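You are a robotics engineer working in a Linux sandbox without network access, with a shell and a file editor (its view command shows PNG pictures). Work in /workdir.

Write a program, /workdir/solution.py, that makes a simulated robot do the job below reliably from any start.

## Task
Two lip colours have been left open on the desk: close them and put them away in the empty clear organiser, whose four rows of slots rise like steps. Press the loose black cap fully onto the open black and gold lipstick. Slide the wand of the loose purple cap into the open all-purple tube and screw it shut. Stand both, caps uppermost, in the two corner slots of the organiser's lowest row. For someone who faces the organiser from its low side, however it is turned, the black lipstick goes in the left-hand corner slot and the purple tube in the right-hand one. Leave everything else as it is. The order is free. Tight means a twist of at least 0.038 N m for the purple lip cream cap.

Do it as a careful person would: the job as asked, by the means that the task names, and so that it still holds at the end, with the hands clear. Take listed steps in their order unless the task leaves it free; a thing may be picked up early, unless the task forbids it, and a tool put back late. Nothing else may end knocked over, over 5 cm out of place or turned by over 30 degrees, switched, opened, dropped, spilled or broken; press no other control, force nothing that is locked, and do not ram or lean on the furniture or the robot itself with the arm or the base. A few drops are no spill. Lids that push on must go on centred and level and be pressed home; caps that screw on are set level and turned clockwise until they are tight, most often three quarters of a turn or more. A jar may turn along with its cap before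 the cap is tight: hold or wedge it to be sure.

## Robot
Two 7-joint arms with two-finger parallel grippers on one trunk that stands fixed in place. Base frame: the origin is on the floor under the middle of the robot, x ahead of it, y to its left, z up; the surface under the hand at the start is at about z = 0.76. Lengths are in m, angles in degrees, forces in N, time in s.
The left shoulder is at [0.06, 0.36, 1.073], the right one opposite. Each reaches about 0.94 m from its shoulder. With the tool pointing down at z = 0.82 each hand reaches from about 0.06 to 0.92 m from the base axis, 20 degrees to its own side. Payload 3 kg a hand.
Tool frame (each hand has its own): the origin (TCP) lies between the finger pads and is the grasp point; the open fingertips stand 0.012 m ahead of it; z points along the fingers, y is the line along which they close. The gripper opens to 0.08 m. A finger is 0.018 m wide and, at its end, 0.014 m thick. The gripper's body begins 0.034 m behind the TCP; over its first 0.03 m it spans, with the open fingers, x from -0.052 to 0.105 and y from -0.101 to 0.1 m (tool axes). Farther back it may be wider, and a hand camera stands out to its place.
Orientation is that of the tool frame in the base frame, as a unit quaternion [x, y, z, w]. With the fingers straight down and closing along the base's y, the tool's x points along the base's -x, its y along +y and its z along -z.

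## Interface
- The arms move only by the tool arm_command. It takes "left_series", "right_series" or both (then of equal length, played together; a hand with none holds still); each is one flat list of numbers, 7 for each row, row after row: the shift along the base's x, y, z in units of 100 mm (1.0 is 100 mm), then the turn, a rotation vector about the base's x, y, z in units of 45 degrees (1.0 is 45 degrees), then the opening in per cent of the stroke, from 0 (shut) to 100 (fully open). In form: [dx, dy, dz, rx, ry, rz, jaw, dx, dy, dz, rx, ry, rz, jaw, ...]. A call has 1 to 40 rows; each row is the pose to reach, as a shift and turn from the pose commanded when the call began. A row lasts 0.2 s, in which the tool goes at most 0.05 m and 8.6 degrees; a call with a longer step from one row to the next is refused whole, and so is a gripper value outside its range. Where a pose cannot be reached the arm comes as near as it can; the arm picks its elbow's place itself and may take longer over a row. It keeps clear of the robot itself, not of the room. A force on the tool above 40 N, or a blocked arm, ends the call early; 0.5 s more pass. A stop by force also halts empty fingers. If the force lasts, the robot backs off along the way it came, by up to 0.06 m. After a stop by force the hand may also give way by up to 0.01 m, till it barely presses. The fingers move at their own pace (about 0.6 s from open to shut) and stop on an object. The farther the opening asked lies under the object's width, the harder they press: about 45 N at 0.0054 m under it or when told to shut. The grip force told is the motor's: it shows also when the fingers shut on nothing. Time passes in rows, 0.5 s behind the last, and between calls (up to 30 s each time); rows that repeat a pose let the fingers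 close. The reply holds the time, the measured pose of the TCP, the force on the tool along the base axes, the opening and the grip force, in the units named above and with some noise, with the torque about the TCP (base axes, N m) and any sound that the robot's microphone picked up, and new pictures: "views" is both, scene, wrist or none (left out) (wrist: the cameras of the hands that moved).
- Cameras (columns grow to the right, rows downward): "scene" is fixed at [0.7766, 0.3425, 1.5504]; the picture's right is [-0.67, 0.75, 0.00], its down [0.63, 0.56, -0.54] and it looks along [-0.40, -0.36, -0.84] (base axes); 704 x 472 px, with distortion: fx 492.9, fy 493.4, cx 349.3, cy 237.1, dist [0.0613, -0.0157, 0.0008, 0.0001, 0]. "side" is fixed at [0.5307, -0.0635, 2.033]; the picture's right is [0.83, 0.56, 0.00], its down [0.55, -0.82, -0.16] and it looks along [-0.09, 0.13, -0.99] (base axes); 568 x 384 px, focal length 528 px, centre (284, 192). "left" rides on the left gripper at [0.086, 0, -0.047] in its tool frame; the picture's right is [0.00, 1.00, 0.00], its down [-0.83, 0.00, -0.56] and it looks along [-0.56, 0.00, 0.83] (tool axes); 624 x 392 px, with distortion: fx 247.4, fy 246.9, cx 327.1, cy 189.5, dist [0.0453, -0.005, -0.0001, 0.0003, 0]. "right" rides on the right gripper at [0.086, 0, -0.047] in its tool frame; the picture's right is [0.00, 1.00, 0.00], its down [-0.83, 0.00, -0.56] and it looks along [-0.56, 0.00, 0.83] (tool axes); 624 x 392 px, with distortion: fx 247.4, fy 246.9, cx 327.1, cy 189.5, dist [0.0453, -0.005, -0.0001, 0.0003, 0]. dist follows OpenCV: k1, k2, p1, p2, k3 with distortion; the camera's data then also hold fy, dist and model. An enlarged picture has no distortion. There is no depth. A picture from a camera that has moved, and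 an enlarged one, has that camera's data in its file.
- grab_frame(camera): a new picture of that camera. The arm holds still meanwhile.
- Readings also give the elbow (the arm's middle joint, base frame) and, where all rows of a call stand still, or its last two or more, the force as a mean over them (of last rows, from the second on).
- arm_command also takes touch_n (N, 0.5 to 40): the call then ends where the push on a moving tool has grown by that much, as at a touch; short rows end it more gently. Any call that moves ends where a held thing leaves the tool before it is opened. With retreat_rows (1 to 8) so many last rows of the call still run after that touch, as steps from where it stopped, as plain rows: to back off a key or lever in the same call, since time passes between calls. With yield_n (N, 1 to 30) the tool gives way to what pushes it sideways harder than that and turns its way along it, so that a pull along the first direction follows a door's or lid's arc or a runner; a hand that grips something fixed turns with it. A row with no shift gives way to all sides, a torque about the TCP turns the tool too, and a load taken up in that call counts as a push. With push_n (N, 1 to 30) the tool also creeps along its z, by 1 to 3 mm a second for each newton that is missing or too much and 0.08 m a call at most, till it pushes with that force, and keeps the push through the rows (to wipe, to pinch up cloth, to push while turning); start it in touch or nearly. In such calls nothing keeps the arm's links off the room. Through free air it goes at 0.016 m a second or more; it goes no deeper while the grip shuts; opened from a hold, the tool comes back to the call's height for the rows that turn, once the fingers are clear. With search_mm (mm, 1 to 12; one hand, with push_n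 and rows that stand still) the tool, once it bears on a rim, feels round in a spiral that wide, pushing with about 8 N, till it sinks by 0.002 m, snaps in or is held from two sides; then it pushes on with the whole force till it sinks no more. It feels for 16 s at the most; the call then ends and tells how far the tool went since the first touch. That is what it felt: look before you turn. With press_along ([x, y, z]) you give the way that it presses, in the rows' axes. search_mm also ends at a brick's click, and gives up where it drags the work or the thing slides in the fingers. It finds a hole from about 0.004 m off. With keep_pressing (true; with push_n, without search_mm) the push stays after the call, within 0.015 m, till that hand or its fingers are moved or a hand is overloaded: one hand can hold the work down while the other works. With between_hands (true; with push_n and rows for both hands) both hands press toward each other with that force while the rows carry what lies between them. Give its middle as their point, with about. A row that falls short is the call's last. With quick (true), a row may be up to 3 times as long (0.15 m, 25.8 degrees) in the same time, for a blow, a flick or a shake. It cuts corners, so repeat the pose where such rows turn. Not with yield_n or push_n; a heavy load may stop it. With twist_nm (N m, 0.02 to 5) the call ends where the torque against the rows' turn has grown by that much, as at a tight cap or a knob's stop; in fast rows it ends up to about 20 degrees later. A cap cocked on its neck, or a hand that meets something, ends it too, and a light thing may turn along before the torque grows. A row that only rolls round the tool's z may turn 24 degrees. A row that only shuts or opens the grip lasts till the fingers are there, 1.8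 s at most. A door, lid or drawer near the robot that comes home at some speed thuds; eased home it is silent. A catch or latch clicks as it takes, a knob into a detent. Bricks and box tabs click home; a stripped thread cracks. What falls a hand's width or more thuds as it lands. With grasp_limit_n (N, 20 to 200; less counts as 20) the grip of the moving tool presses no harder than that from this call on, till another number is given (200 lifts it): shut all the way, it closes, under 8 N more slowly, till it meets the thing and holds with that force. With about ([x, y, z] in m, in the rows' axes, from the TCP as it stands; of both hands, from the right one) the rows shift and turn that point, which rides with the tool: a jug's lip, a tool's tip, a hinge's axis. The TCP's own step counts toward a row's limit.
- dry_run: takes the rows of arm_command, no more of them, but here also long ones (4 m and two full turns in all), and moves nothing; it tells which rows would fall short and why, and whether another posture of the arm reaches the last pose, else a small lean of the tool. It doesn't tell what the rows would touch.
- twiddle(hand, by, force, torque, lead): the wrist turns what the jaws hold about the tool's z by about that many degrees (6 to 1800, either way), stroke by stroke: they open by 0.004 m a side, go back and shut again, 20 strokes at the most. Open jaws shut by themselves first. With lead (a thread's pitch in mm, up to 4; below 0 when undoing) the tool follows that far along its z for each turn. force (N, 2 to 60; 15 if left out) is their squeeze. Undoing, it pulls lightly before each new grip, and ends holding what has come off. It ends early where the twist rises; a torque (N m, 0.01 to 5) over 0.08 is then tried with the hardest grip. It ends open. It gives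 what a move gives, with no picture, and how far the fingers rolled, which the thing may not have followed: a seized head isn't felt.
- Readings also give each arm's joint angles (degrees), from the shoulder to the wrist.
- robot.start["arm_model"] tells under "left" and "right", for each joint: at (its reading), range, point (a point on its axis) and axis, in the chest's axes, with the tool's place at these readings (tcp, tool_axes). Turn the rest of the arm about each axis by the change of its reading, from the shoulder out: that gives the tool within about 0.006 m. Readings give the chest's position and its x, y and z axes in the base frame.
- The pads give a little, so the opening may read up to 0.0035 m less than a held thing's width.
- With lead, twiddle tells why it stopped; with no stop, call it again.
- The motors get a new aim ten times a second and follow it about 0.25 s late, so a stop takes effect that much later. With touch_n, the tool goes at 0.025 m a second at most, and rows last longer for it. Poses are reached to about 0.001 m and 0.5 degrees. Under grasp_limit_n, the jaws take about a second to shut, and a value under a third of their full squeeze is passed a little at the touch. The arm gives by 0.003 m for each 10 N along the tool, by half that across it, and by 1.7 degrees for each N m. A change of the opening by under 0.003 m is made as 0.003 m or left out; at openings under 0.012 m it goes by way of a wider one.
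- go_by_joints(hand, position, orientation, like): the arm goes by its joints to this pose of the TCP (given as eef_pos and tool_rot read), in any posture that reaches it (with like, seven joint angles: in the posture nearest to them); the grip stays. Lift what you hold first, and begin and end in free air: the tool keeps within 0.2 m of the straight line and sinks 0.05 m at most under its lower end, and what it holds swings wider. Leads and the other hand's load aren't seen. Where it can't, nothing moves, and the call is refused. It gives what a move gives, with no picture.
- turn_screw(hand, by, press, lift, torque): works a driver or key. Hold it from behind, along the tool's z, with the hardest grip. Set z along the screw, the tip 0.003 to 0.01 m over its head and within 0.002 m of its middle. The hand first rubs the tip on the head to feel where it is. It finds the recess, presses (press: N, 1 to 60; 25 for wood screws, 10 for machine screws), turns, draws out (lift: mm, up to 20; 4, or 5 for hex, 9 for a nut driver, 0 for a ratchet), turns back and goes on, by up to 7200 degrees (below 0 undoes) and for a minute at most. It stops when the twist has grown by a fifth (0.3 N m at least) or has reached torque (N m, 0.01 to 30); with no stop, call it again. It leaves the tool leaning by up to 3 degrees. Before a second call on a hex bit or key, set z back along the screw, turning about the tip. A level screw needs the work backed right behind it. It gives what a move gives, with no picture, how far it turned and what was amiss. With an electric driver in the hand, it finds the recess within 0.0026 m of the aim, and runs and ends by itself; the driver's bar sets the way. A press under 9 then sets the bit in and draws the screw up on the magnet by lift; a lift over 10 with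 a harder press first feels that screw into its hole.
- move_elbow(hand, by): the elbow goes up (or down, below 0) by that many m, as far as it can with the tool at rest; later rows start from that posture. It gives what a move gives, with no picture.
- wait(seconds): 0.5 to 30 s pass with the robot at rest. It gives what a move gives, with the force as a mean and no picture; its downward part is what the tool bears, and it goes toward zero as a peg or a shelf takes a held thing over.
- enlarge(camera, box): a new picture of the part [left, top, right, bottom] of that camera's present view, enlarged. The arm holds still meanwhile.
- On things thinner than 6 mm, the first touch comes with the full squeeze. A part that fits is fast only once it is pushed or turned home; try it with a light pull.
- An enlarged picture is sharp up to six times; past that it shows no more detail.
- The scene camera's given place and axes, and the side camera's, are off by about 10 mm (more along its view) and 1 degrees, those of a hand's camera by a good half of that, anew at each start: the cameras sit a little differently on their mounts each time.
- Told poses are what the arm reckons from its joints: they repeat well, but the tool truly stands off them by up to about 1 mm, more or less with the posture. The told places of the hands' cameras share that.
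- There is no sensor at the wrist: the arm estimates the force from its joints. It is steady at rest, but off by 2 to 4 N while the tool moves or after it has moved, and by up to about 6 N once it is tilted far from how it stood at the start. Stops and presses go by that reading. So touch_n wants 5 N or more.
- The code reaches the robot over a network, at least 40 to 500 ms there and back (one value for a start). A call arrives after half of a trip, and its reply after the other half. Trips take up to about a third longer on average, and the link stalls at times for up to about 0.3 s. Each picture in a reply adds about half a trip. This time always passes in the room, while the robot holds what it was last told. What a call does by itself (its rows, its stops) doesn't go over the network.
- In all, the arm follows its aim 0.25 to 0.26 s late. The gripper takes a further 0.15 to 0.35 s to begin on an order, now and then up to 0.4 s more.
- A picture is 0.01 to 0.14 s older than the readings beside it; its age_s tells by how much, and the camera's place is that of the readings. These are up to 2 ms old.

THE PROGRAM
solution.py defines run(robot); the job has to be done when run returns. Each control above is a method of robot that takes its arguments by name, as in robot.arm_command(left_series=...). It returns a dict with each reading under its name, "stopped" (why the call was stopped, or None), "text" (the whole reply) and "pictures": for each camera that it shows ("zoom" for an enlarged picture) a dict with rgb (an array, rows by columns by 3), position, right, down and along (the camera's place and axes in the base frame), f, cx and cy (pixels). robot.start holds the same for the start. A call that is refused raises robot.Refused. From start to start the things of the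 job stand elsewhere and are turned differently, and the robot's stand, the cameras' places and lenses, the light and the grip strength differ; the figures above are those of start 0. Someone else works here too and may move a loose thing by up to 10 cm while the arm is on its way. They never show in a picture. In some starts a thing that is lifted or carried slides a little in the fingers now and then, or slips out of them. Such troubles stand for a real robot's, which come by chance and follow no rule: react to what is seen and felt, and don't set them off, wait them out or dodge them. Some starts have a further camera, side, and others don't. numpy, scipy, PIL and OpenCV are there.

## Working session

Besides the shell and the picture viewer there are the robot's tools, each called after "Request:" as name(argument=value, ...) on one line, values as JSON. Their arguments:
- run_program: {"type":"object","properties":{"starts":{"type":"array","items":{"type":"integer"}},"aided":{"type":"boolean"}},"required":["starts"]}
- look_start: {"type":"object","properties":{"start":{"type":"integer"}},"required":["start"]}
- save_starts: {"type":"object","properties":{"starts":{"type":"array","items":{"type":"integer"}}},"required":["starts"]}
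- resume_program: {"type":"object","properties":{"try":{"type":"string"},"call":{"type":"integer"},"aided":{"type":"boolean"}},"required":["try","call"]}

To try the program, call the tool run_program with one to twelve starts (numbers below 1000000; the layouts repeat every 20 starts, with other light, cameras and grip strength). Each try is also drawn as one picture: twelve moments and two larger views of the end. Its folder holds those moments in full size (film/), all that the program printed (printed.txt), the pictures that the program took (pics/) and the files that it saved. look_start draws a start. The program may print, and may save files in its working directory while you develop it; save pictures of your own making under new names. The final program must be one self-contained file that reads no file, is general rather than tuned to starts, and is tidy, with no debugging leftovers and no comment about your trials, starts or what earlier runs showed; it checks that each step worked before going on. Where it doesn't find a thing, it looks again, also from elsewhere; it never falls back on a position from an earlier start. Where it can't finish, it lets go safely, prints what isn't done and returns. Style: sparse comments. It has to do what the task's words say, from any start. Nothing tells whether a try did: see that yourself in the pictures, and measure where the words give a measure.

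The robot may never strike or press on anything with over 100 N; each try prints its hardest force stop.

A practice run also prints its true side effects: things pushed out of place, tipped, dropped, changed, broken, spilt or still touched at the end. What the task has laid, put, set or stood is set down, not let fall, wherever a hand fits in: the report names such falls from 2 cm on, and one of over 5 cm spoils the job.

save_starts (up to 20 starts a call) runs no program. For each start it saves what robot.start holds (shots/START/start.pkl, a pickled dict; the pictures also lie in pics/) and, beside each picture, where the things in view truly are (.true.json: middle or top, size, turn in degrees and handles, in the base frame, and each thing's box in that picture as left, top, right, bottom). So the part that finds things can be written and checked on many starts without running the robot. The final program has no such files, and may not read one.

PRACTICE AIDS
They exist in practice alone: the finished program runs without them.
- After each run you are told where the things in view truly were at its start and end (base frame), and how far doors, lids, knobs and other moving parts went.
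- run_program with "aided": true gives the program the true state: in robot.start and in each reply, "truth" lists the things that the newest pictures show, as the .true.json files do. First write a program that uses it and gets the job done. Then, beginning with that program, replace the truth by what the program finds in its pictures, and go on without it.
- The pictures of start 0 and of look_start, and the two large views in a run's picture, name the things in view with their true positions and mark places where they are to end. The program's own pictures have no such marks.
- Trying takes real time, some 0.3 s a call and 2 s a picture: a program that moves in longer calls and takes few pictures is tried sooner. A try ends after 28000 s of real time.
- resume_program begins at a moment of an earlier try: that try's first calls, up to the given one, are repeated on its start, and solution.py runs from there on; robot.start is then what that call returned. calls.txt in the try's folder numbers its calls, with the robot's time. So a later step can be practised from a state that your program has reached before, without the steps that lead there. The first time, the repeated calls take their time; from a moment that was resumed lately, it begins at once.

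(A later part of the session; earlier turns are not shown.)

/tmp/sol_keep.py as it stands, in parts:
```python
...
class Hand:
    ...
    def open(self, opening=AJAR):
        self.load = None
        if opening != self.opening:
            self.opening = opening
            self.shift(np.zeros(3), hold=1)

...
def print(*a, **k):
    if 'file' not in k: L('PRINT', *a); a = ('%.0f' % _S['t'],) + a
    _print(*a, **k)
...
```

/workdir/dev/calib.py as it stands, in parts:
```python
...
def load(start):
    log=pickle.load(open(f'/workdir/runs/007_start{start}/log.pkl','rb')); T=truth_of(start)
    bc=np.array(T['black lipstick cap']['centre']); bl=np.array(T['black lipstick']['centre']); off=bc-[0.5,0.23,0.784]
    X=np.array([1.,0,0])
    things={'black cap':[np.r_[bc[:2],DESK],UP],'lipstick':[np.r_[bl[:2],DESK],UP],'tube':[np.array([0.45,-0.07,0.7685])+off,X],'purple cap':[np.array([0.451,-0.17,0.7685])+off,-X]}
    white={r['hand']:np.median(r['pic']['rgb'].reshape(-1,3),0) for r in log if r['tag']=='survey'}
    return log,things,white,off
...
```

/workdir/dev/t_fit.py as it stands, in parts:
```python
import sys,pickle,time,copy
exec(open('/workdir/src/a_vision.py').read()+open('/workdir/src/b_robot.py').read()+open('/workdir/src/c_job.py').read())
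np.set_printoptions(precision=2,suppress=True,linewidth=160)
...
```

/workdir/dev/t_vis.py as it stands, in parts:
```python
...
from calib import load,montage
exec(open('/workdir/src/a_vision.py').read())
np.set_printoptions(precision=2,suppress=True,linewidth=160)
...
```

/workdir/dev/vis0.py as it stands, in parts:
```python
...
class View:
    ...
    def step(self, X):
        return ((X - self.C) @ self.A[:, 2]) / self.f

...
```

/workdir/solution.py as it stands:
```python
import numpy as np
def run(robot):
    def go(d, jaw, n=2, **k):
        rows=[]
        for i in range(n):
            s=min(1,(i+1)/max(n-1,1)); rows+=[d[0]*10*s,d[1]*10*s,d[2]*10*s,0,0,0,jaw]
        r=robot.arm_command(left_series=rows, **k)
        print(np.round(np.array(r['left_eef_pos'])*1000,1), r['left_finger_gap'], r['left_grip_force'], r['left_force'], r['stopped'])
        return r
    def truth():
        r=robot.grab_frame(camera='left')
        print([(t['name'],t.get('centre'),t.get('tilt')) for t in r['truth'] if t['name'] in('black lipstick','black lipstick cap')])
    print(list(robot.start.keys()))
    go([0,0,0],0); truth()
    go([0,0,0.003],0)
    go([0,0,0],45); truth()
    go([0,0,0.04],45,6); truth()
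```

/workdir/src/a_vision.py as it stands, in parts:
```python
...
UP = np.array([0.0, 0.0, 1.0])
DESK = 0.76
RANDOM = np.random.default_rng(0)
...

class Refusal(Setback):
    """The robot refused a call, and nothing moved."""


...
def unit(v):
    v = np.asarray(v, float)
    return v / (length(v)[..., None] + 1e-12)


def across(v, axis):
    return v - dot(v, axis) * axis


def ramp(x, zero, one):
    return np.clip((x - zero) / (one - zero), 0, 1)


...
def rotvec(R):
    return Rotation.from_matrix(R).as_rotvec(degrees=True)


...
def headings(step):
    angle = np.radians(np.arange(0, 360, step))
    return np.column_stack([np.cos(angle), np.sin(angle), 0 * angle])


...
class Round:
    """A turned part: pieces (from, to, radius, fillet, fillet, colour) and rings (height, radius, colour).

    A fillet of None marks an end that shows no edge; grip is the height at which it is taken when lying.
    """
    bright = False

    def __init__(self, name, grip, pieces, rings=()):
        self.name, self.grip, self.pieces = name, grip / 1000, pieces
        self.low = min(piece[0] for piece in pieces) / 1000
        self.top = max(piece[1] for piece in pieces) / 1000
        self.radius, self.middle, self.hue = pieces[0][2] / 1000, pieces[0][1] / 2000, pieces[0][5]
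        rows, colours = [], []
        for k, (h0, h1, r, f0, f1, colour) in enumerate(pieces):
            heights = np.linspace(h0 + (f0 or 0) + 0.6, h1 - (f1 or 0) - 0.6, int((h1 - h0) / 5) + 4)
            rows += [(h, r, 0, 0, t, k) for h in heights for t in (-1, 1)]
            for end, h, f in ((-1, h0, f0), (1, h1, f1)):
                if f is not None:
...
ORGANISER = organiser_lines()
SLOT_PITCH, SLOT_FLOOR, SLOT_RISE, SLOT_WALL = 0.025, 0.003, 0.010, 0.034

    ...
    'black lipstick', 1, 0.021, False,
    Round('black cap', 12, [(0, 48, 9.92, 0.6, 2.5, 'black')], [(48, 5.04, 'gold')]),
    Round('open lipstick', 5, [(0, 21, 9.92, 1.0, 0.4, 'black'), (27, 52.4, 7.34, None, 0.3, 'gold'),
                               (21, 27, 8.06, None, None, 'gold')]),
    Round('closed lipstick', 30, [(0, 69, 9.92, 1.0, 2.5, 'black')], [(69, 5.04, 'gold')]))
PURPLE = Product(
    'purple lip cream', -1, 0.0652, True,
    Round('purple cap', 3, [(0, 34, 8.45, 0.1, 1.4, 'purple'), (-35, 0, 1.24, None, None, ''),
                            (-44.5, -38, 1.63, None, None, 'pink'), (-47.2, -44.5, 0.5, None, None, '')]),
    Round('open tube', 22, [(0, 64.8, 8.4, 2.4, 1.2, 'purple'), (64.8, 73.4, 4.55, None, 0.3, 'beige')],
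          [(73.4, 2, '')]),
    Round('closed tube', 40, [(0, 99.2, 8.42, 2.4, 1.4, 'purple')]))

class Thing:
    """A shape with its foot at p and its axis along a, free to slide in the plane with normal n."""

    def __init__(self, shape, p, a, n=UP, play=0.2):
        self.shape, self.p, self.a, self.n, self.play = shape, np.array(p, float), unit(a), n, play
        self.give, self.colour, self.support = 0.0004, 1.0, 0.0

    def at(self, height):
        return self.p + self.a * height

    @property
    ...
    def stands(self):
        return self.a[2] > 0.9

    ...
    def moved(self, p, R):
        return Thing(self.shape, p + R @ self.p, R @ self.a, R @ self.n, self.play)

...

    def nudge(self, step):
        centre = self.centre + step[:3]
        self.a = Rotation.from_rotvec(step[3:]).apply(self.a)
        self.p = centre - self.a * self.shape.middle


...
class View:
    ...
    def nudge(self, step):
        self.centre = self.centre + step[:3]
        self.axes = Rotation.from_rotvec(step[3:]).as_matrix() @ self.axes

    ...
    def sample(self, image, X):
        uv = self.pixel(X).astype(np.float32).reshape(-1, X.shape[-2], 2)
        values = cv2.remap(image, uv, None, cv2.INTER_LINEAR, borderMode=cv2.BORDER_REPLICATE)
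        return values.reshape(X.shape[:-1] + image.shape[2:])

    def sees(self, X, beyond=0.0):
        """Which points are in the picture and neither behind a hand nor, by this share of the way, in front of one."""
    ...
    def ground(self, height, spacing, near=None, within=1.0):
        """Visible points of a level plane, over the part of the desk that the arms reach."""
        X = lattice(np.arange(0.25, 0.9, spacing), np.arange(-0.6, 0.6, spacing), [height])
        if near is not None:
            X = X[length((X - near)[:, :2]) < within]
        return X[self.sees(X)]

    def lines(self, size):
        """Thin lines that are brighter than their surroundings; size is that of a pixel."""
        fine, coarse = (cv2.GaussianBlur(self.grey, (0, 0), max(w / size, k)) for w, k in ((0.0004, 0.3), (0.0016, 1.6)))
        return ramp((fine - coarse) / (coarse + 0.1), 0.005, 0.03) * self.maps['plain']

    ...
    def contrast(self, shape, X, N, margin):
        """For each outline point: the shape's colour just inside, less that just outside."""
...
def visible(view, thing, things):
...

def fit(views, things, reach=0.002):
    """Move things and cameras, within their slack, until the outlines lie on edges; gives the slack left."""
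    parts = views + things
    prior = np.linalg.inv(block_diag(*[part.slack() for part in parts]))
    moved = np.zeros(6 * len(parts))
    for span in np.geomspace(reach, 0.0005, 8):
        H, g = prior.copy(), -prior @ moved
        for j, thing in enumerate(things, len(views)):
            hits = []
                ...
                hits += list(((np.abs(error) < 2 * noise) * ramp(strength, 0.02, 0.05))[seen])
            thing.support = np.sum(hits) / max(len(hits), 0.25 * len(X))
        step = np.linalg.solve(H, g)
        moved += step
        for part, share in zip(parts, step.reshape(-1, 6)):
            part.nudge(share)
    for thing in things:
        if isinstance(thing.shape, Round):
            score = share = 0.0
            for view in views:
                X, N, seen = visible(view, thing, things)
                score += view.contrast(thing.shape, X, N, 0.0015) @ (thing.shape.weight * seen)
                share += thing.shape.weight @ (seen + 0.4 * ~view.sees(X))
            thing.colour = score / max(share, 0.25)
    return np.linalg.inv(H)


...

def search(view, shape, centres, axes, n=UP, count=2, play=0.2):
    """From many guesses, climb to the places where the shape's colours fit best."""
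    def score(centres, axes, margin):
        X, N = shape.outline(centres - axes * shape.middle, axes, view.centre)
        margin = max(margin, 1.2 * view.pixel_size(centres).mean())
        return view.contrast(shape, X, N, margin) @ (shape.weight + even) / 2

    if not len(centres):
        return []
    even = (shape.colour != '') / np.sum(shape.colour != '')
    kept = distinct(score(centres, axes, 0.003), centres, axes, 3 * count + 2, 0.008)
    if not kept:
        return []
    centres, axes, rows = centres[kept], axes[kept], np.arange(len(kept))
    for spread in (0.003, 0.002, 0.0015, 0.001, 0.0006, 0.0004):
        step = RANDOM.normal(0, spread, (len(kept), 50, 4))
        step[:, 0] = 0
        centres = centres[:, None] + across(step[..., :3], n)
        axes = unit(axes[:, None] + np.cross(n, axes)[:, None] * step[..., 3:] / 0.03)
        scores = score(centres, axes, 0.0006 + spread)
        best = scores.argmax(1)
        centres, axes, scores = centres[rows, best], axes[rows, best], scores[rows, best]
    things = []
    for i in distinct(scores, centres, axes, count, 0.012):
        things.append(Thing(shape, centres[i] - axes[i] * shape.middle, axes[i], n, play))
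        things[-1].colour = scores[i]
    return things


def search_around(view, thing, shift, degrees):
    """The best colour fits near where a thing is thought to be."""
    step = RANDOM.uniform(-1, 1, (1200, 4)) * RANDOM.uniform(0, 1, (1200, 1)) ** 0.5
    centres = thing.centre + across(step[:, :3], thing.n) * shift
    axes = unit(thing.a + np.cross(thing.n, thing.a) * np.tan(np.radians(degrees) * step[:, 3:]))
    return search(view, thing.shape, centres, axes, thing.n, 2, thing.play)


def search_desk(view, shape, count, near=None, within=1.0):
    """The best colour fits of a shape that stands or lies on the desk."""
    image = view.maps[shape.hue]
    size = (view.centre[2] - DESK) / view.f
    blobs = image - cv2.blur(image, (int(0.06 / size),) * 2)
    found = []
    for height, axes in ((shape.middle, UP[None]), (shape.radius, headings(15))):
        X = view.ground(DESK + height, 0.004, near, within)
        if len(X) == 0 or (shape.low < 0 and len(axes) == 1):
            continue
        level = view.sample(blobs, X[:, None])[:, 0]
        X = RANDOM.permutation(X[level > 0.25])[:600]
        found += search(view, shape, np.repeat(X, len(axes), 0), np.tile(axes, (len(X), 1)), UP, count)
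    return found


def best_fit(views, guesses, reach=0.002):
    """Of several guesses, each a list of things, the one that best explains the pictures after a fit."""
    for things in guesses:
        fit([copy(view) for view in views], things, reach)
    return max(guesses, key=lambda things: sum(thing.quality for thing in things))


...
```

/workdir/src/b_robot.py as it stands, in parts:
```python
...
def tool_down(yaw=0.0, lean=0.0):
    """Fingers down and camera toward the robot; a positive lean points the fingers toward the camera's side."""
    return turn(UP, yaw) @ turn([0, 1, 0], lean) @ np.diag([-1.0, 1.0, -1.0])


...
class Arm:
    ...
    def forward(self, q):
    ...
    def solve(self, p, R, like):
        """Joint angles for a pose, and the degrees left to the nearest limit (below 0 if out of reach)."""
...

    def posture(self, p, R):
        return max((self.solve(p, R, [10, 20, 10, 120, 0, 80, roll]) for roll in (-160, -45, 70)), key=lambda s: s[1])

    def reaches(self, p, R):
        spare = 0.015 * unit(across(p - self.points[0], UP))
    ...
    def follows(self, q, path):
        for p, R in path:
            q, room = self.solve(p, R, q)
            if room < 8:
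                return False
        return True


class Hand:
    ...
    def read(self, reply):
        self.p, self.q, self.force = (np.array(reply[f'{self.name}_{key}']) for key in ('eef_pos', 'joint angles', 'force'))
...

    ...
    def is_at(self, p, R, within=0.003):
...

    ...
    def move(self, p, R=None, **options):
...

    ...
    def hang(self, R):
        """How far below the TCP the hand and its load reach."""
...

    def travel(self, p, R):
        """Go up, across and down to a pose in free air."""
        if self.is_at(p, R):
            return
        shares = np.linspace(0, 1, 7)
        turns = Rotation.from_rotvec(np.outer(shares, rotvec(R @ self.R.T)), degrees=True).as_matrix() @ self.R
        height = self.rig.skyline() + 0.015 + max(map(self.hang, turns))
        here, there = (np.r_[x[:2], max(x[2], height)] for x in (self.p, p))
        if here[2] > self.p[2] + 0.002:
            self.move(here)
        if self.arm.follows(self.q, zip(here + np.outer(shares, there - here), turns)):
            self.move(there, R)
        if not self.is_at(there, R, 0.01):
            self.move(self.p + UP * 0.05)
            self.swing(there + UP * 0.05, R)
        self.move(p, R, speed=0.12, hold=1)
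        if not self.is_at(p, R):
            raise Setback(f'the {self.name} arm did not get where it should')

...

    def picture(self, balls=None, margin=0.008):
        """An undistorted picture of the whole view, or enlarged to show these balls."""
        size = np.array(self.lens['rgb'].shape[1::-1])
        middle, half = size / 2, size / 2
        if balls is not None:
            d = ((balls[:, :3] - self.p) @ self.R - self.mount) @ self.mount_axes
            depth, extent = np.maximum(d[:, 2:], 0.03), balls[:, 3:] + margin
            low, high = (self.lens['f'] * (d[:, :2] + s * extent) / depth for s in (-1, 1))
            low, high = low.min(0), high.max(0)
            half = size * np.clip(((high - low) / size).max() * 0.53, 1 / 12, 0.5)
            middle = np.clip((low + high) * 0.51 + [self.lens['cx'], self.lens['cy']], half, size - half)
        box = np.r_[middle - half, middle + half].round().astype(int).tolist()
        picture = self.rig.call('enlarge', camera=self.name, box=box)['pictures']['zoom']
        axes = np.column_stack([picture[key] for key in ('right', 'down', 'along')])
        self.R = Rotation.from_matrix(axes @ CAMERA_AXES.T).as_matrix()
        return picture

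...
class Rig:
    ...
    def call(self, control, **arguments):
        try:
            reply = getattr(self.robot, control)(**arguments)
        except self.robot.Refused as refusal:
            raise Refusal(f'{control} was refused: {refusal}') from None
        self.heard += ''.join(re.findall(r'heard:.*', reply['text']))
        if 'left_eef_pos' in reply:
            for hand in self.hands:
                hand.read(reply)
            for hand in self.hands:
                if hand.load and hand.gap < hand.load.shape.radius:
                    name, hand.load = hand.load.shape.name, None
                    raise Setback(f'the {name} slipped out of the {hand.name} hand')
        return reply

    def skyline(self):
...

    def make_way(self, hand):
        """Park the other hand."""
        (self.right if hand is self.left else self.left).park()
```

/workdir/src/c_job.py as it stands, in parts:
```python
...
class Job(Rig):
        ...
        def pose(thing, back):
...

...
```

```bash
cd /workdir && for d in runs/017_start* runs/018_start*; do echo -n "$d "; grep "grip<" $d/dev.log | awk '{for(i=1;i<=NF;i++) if($i=="g") printf "%s ", $(i+1)}'; echo;  grep "feed<press" $d/dev.log | sed -e 's/.* l \[ *[0-9.]* *[0-9.-]* *\([0-9.]*\) *\] g \([0-9.]*\) Fl \[[^,]*,[^,]*, \([^]]*\)\].*join/\1:\3/' -e 's/ heard: snap/*/' | tr '\n' ' '; echo; done
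```

```text
runs/017_start2 0.0196 0.016 0.016 0.0158 0.016 
830.2:-1.4 828.:-0.6 827.1:0.0 825.6:0.3 823.6:-0.3 823.3:0.5 823.1:3.1 822.9:6.5 822.:6.9* 822.:10.7 821.9:11.9 821.9:15.9 821.9:17.6 821.8:20.3 821.7:23.0 822.1:1.9 
runs/017_start3 0.0192 0.016 0.016 0.0157 0.016 
830.7:2.1 828.8:1.3 827.8:2.2 827.5:4.5 827.4:6.1 827.2:8.2 822.9:4.2 822.8:5.9 822.8:7.4 821.9:10.1* 821.8:12.0 821.8:14.8 821.7:16.8 821.7:20.3 821.7:21.6 821.6:25.6 822.1:3.3 
runs/017_start4 0.0194 0.0158 0.0158 0.0158 0.0158 
829.8:0.4 828.1:0.0 827.5:2.1 827.2:5.2 823.3:1.1 823.1:3.8 822.9:6.1 822.4:8.1 821.5:9.4* 821.5:11.5 821.4:15.2 821.3:17.3 821.3:21.4 821.2:23.6 821.5:5.1 
runs/017_start5 0.0195 0.0158 0.0158 0.0158 0.0158 
828.9:1.1 827.8:1.2 826.6:1.3 824.6:1.9 823.:0.8 822.6:4.0 822.5:7.0 821.6:9.6* 821.5:13.2 821.4:18.1 821.4:20.1 821.3:26.3 821.7:4.9 
runs/018_start10 0.0196 0.0157 0.0161 0.0157 0.0161 
830.3:1.3 828.6:1.3 827.:-0.1 825.6:1.0 824.2:-0.2 822.9:0.9 822.7:4.2 822.6:6.3 821.7:7.3* 821.6:9.3 821.6:13.5 821.5:16.1 821.6:17.6 821.5:21.5 821.4:24.5 821.9:3.3 
runs/018_start11 0.0198 0.0161 0.0161 0.0161 0.0161 
829.7:-0.3 828.:0.1 826.3:0.1 824.6:1.0 823.6:0.9 822.7:5.2 822.6:6.4 821.5:8.6* 821.4:12.3 821.5:16.4 821.5:17.9 821.4:20.4 820.:22.1 820.3:3.1 
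runs/018_start6 0.0194 0.0156 0.0156 0.0156 0.016 

runs/018_start7 0.0195 0.0159 0.0159 0.0159 0.0156 
830.2:-0.8 828.7:-0.4 827.9:2.3 827.7:4.4 827.6:6.7 827.4:10.6 822.2:3.4* 822.:7.2 822.:9.9 821.9:11.4 821.9:16.0 821.8:18.5 821.8:21.4 822.2:2.3 
runs/018_start8 0.0192 0.0158 0.0158 0.0158 0.0161 
830.9:0.2 829.4:0.6 828.:0.9 825.7:-0.3 824.9:0.4 823.6:0.4 823.5:3.2 823.4:4.9 823.3:7.0 822.:8.8* 822.:11.6 822.2:14.5 822.1:16.2 822.1:19.1 822.1:21.5 822.:24.6 822.5:2.5 
runs/018_start9 0.0195 0.0158 0.016 0.0158 0.016 
830.4:-1.9 829.1:-2.4 826.6:-2.3 825.8:-2.5 824.4:-2.8 823.6:-0.2 823.5:2.3 823.2:6.4 822.5:7.6* 822.5:8.6 822.4:13.5 822.4:16.0 822.3:19.7 822.3:21.9 822.6:1.0 
```

```bash
cd /workdir && cp /tmp/sol_keep.py solution.py; awk '/ c130 /,/ c175 /' runs/018_start11/dev.log | grep -v "truth\|look " | sed -e 's/F[lr] \[[^]]*\]//g' | cut -c1-250 | grep -v "best" | head -40; grep "best" runs/018_start11/dev.log | awk '$1>120 && $1<165' | cut -c1-110 | awk -F'q' '{split($2,a,"[/ ]"); if (a[1]*a[2]>0.3) print}'; grep -B8 -A3 "PRINT purple" runs/018_start11/dev.log | sed -e 's/F[lr] \[[^]]*\]//g' | cut -c1-200; python3 - <<'E'
import pickle,glob,numpy as np
f=sorted(glob.glob('/workdir/shots/*/start.pkl'))
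print(len(f)); s=pickle.load(open(f[0],'rb'))
for k,v in s['arm_model']['right'].items(): print(k, np.round(v,3).tolist())
E
```

```text
 127.4 c135    . 9 r [ 499.8 -330.   950.1] g 0.08   j7 4.0 move<travel<park<make_way<lookouts
 128.4 c136    . 2 r [ 500.3 -329.8  950.3] g 0.08   j7 4.3 move<travel<park<make_way<lookouts
 130.0 c137    . 5 l [ 618.9  220.2 1021.2] g 0.0797   j7 14.0 move<travel<lookouts<locate
 131.0 c138    . 2 l [ 620.6  220.5 1019.7] g 0.0797   j7 13.1 move<travel<lookouts<locate
 135.4 c143    . 4 r [ 619.8 -279.6 1020.1] g 0.08   j7 7.1 move<travel<lookouts<locate
 136.4 c144    . 2 r [ 620.6 -280.5 1019.9] g 0.08   j7 7.0 move<travel<lookouts<locate
 140.6 c149    . 4 r [ 499.6 -329.9  949.4] g 0.08   j7 4.2 move<travel<park<make_way<lookouts
 141.6 c150    . 2 r [ 500.3 -330.   949.9] g 0.08   j7 4.1 move<travel<park<make_way<lookouts
 143.8 c151    . 7 l [449.4   0.1 999.5] g 0.0797   j7 33.8 move<travel<lookouts<locate
 144.8 c152    . 2 l [450.8  -0.3 999.8] g 0.0797   j7 33.3 move<travel<lookouts<locate
 149.9 c156    . 11 l [ 479.6  420.7 1020.8] g 0.0797   j7 -5.6 move<travel<lookouts<locate
 150.9 c157    . 2 l [ 480.1  419.8 1019.4] g 0.0797   j7 -5.4 move<travel<lookouts<locate
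 154.5 c160    . 4 r [ 479.7 -420.4 1020.7] g 0.08   j7 -5.7 move<travel<lookouts<locate
 155.5 c161    . 2 r [ 480.5 -419.5 1019.7] g 0.08   j7 -5.1 move<travel<lookouts<locate
 155.5 c162 >> locate_organiser
 155.5 c162 >> present closed lipstick
 155.5 c162 >> grasp right closed lipstick 
 158.4 c163    . 4 l [499.9 329.8 950.2] g 0.0797   j7 3.5 move<travel<park<make_way<grasp
 159.4 c164    . 2 l [500.2 330.1 950.3] g 0.0797   j7 3.9 move<travel<park<make_way<grasp
 161.2 c165    . 2 r [ 480.5 -419.5 1019.6] g 0.0357   j7 -5.1 open<grasp<present
 162.3 c166    . 2 r [ 480.3 -419.4 1069.7] g 0.0357   j7 -5.2 move<travel<grasp<present
 162.3 c167 REFUSED go_by_joints it found no way there; nothing moved
 164.0 c168    . go_by_joints r [ 499.7 -219.5 1060. ] g 0.0357   j7 14.0 go<swing<travel<grasp<present
 164.0 c169 REFUSED go_by_joints it found no way there; nothing moved
 164.0 c169 PRINT black lipstick: go_by_joints was refused: it found no way there; nothing moved
 164.0 c169 >> recover
 165.9 c170    . 6 l [ 499.5  329.5 1009.8] g 0.0797   j7 3.7 back_off<recover
 167.7 c171    . 6 r [ 520.5 -219.6 1116.8] g 0.0357   j7 14.2 back_off<recover
 167.7 c171 >> locate black lipstick
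 167.7 c171 >> locate_organiser
 167.7 c171 >> present closed lipstick
 167.7 c171 >> grasp right closed lipstick 
 168.8 c172    . 2 l [500.3 330.  949.7] g 0.0797   j7 3.2 move<travel<park<make_way<grasp
 169.8 c173    . 2 l [499.8 330.3 950.2] g 0.0797   j7 3.2 move<travel<park<make_way<grasp
 170.8 c174    . 2 r [ 520.3 -219.6 1166.6] g 0.0357   j7 14.7 move<travel<grasp<present
 170.8 c175 REFUSED go_by_joints it found no way there; nothing moved
 120.7 c130   best black cap p[503.  252.3 769.8] a[0.993, 0.114, 0.0] q0.71/1.00 others 0.04 0.09 0.00 0.71 0
 120.7 c134   best closed lipstick p[481.9 250.  769.8] a[0.994, 0.112, 0.0] q0.73/0.96 others 0.01 0.00 0.53 
 150.9 c159   best open lipstick p[713.6 252.7 770. ] a[0.986, -0.166, 0.001] q0.53/0.60 others 0.07 0.04 0.07
 288.8 c278    . 2 r [461.7 -70.2 793.2] g 0.036   j7 90.2 move<settle<grasp<present
 290.6 c279    . 6 r [472.1 -70.9 775.6] g 0.036   j7 90.9 move<creep<grasp<present
 292.2 c280    . 2 r [472.1 -70.9 775.6] g 0.0161   j7 90.9 grip<grasp<present
 292.2 c280   keep right open tube p[-22.8  -0.   -4.6] a[0.865, -0.0, 0.501] q1.00/0.00
 293.6 c281    . 4 r [471.6 -71.1 916.2] g 0.0161   j7 82.0 move<travel<present
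 294.6 c282    . 2 r [472.1 -70.9 965.5] g 0.0161   j7 76.1 move<travel<present
 294.6 c283 REFUSED go_by_joints it found no way there; nothing moved
 294.6 c284 REFUSED go_by_joints it found no way there; nothing moved
 294.6 c284 PRINT purple lip cream: go_by_joints was refused: it found no way there; nothing moved
 294.6 c284 >> recover
 296.5 c285    . 5 l [ 500.2  329.4 1009.9] g 0.0161   j7 3.3 back_off<recover
 296.5 c285 >> locate purple lip cream
20
at [12.74, -8.18, 5.3, 128.66, 0.98, 59.38, 17.58]
range [[-164.0, 164.0], [-99.0, 99.0], [-164.0, 164.0], [6.0, 174.0], [-164.0, 164.0], [-33.0, 179.0], [-209.0, 119.0]]
point [[0.06, -0.36, 0.0], [0.06, -0.36, 0.0], [0.016, -0.37, 0.313], [0.094, -0.345, 0.324], [0.449, -0.231, 0.2], [0.449, -0.231, 0.2], [0.533, -0.204, 0.094]]
axis [[0.0, 0.0, 1.0], [-0.221, 0.975, 0.0], [-0.139, -0.031, 0.99], [-0.309, 0.951, -0.013], [0.821, 0.26, -0.508], [-0.3, 0.954, 0.002], [0.001, 0.002, -1.0]]Traceback (most recent call last):
  File "<stdin>", line 4, in <module>
    return _wrapfunc(a, 'round', decimals=decimals, out=out)
    return _wrapit(obj, method, *args, **kwds)
    result = getattr(arr, method)(*args, **kwds)
numpy._core._exceptions._UFuncOutputCastingError: Cannot cast ufunc 'multiply' output from dtype('float64') to dtype('bool') with casting rule 'same_kind'
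```

```bash
cd /workdir && cp -r src src_v1 && python3 - <<'E'
import re
def sub(s, a, b, n=1):
    assert s.count(a) >= 1, a
    assert n == 0 or s.count(a) == n, (a, s.count(a))
    return s.replace(a, b)
# ---------------- vision
s=open('src/a_vision.py').read()
s=sub(s,'''class Refusal(Setback):
    """The robot refused a call, and nothing moved."""''','''class OutOfReach(Setback):
    """An arm cannot get to a pose."""''')
s=sub(s,'''    A fillet of None marks an end that shows no edge; grip is the height at which it is taken when lying.
    """
    bright = False

    def __init__(self, name, grip, pieces, rings=()):
        self.name, self.grip, self.pieces = name, grip / 1000, pieces
''','''    A fillet of None marks an end that shows no edge. Grips: the heights for taking it from the side and the top.
    """
    bright = False

    def __init__(self, name, grips, pieces, rings=()):
        self.name, self.pieces = name, pieces
        self.side_grip, self.top_grip = np.array(grips) / 1000
''')
for a,b in (("'black cap', 12","'black cap', (7, 37)"),("'open lipstick', 5","'open lipstick', (5, 42)"),("'closed lipstick', 30","'closed lipstick', (26, 58)"),
            ("'purple cap', 3","'purple cap', (3, 31)"),("'open tube', 22","'open tube', (22, 57)"),("'closed tube', 40","'closed tube', (40, 88)")):
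    s=sub(s,a,b)
s=sub(s,"""[(0, 21, 9.92, 1.0, 0.4, 'black'), (27, 52.4, 7.34, None, 0.3, 'gold'),
                               (21,""","""[(0, 21, 9.92, 1.0, 0.4, 'black'), (27, 52.4, 7.34, None, 0.3, 'gold'),
                                     (21,""")
s=sub(s,"""(-35, 0, 1.24, None, None, ''),
                            (-44.5""","""(-35, 0, 1.24, None, None, ''),
                                  (-44.5""")
s=sub(s,"SLOT_PITCH, SLOT_FLOOR, SLOT_RISE, SLOT_WALL = 0.025, 0.003, 0.010, 0.034","SLOT_PITCH, SLOT_FLOOR, SLOT_WALL = 0.025, 0.003, 0.034")
s=sub(s,'''    """A shape with its foot at p and its axis along a, free to slide in the plane with normal n."""
''','''    """A shape with its foot at p and its axis along a.

    It can slide and turn in the plane with normal n (anywhere if n is zero), and tip out of it by play degrees.
    """
''')
s=sub(s,"return self.a[2] > 0.9","return self.a[2] > 0.7")
s=sub(s,'''    def nudge(self, step):
        centre = self.centre + step[:3]''','''    def nudge(self, step):
        centre = self.centre + step[:3]''')
s=sub(s,'''            score = share = 0.0
            for view in views:
                X, N, seen = visible(view, thing, things)
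                score += view.contrast(thing.shape, X, N, 0.0015) @ (thing.shape.weight * seen)
                share += thing.shape.weight @ (seen + 0.4 * ~view.sees(X))
            thing.colour = score / max(share, 0.25)
    return np.linalg.inv(H)
''','''            thing.colour = colour_match(views, thing, things)
    return np.linalg.inv(H)
''')
s=sub(s,'''def fit(views, things, reach=0.002):''','''def colour_match(views, thing, things):
    """How well the colours change across a thing's outline, from 0 to 1; its main colour must be among them."""
    shape, score, share = thing.shape, 0.0, 0.0
    for view in views:
        X, N, seen = visible(view, thing, things)
        score += view.contrast(shape, X, N, 0.0015) * shape.weight * seen
        share += shape.weight * (seen + 0.4 * ~view.sees(X))
    main = shape.colour == shape.hue
    return score.sum() / max(share.sum(), 0.25) * ramp(score[main].sum() / (share[main].sum() + 1e-6), 0.05, 0.3)


def fit(views, things, reach=0.002):''')
s=sub(s,'''def search(view, shape, centres, axes, n=UP, count=2, play=0.2):''','''def wander(centres, axes, shift, twist, n, play):
    """Guesses shifted and turned, in the ways that a thing on the plane with normal n can."""
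    twist = twist - across(twist, n) * (1 - play / 8)
    return centres + across(shift, n), unit(axes + np.cross(twist, axes))


def search(view, shape, centres, axes, n=UP, count=2, play=0.2):''')
s=sub(s,'''        step = RANDOM.normal(0, spread, (len(kept), 50, 4))
        step[:, 0] = 0
        centres = centres[:, None] + across(step[..., :3], n)
        axes = unit(axes[:, None] + np.cross(n, axes)[:, None] * step[..., 3:] / 0.03)
''','''        shift, twist = RANDOM.normal(0, spread, (2, len(kept), 50, 3)) * (np.arange(50) > 0)[:, None]
        centres, axes = wander(centres[:, None], axes[:, None], shift, twist / 0.03, n, play)
''')
s=sub(s,'''    step = RANDOM.uniform(-1, 1, (1200, 4)) * RANDOM.uniform(0, 1, (1200, 1)) ** 0.5
    centres = thing.centre + across(step[:, :3], thing.n) * shift
    axes = unit(thing.a + np.cross(thing.n, thing.a) * np.tan(np.radians(degrees) * step[:, 3:]))
''','''    step = RANDOM.uniform(-1, 1, (2, 1500, 3)) * RANDOM.uniform(0, 1, (1500, 1)) ** 0.5
    centres, axes = wander(thing.centre, thing.a, step[0] * shift, step[1] * np.radians(degrees), thing.n, thing.play)
''')
a=s.index("def search_desk("); b=s.index("def best_fit(")
s=s[:a]+'''def search_desk(view, shape, count, near=None, within=1.0):
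    """The best colour fits of a shape that stands or lies on the desk."""
    found = []
    for height, axes in ((shape.middle, UP[None]), (shape.radius, headings(15)))[shape.low < 0:]:
        X = view.patches(shape.hue, DESK + height, near, within)
        found += search(view, shape, np.repeat(X, len(axes), 0), np.tile(axes, (len(X), 1)), UP, count)
    return found


def search_aloft(view, shape, near):
    """The best colour fits of a shape that something props up, at any angle, in line with a point."""
    X = np.repeat(view.patches(shape.hue, near[2], near, 0.03), 150, 0)
    X += (view.centre - X) * RANDOM.uniform(DESK + 0.015 - X[:, 2:], DESK + 0.08 - X[:, 2:]) / (view.centre[2] - near[2])
    return search(view, shape, X[:30000], unit(RANDOM.normal(size=X.shape))[:30000], np.zeros(3), 8, 8)


'''+s[b:]
s=sub(s,'''    def lines(self, size):''','''    def patches(self, colour, height, near, within):
        """Points of a level plane that show more of a colour than their surroundings."""
        X, image = self.ground(height, 0.004, near, within), self.maps[colour]
        if len(X) == 0:
            return X
        width = int(0.06 * self.f / (self.centre[2] - DESK))
        return RANDOM.permutation(X[self.sample(image - cv2.blur(image, (width, width)), X[:, None])[:, 0] > 0.25])[:600]

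    def lines(self, size):''')
open('src/a_vision.py','w').write(s)

# ---------------- robot
s=open('src/b_robot.py').read()
s=sub(s,'''    def posture(self, p, R):
        return max((self.solve(p, R, [10, 20, 10, 120, 0, 80, roll]) for roll in (-160, -45, 70)), key=lambda s: s[1])
''','''    def posture(self, p, R):
        """Of the postures for a pose, the one farthest from the joints' limits."""
        return max((self.solve(p, R, [10, 20, 10, 120, 0, 80, roll]) for roll in (-160, -45, 70)), key=lambda s: s[1])
''')
a=s.index("    def travel(self, p, R):"); b=s.index("    def picture(self")
s=s[:a]+'''    def crossing(self, p, R):
        """How far the hand, at this pose, reaches past the middle toward the other arm."""
        return max(-self.side * x[1] for x in (p, p - 0.2 * R[:, 2]))

    def travel(self, p, R):
        """Go up, across and down to a pose in free air."""
        if self.is_at(p, R):
            return
        shares = np.linspace(0, 1, 7)
        turns = Rotation.from_rotvec(np.outer(shares, rotvec(R @ self.R.T)), degrees=True).as_matrix() @ self.R
        height = self.rig.skyline() + 0.015 + max(map(self.hang, turns))
        here, there = (np.r_[x[:2], max(x[2], height)] for x in (self.p, p))
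        if here[2] > self.p[2] + 0.002:
            self.move(here)
        if self.arm.follows(self.q, [*zip(here + np.outer(shares, there - here), turns), (p + 0.04 * R[:, 2], R)]):
            self.move(there, R)
        if not self.is_at(there, R, 0.01):
            self.move(self.p + UP * 0.04)
            self.swing(there + UP * 0.04, R)
        self.move(p, R, speed=0.12, hold=1)
        if not self.is_at(p, R):
            raise OutOfReach(f'the {self.name} arm did not get where it should')

    def swing(self, p, R):
        """Go by the joints in short hops that keep clear of the desk, its back and the other arm."""
        goal = self.arm.posture(p, R)[0]
        limit, hops = max(self.crossing(self.p, self.R), self.crossing(p, R), 0), []
        for q in np.linspace(self.q, goal, int(np.abs(goal - self.q).max() / 50) + 2)[1:-1]:
            x, Q = self.arm.forward(q)[:2]
            x = np.array([np.clip(x[0], 0.35, 0.7), x[1] + self.side * max(self.crossing(x, Q) - limit, 0),
                          max(x[2], self.rig.skyline() + 0.06 + self.hang(Q))])
            q = self.arm.solve(x, Q, q)[0]
            hops.append((*self.arm.forward(q)[:2], q))
        for x, Q, q in hops + [(p, R, goal)]:
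            with suppress(OutOfReach):
                self.rig.call('go_by_joints', hand=self.name, position=x.tolist(), like=q.tolist(),
                              orientation=Rotation.from_matrix(Q).as_quat().tolist())
        if not self.is_at(p, R, 0.01):
            raise OutOfReach(f'the {self.name} arm found no way')

    def park(self, out=0.33):
        self.travel(np.array([0.48, max(out, 0.33, self.side * self.p[1]) * self.side, 0.95]), tool_down())

'''+s[b:]
s=sub(s,"raise Refusal(f","raise OutOfReach(f")
s=sub(s,'''    def make_way(self, hand):
        """Park the other hand."""
        (self.right if hand is self.left else self.left).park()
''','''    def make_way(self, hand, p, R):
        """Park the other hand, the farther out the more this one reaches across."""
        (self.right if hand is self.left else self.left).park(0.36 + hand.crossing(p, R))
''')
open('src/b_robot.py','w').write(s)
E
grep -n "make_way\|shape.grip\|joined\|\.top - 0.00" src/c_job.py
```

```text
25:    return [slanted(thing.at(thing.shape.grip), thing.a, UP)]
29:    return [(thing.at(thing.shape.top - 0.007), tool_down(yaw)) for yaw in YAWS]
53:        self.joined = set()
68:                self.make_way(hand)
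87:        """Find the parts that no hand holds or, once they may have been joined, the whole."""
91:        shapes = parts + [product.whole] * (product.name in self.joined and len(parts) == 2)
175:        self.make_way(hand)
227:            self.make_way(right)
234:            return thing.at(thing.shape.top - 0.003 + back), frame(-thing.a, side) @ turn([0, 1, 0], tilt)
301:            self.make_way(left)
308:        self.joined.add(product.name)
365:        self.make_way(left)
```

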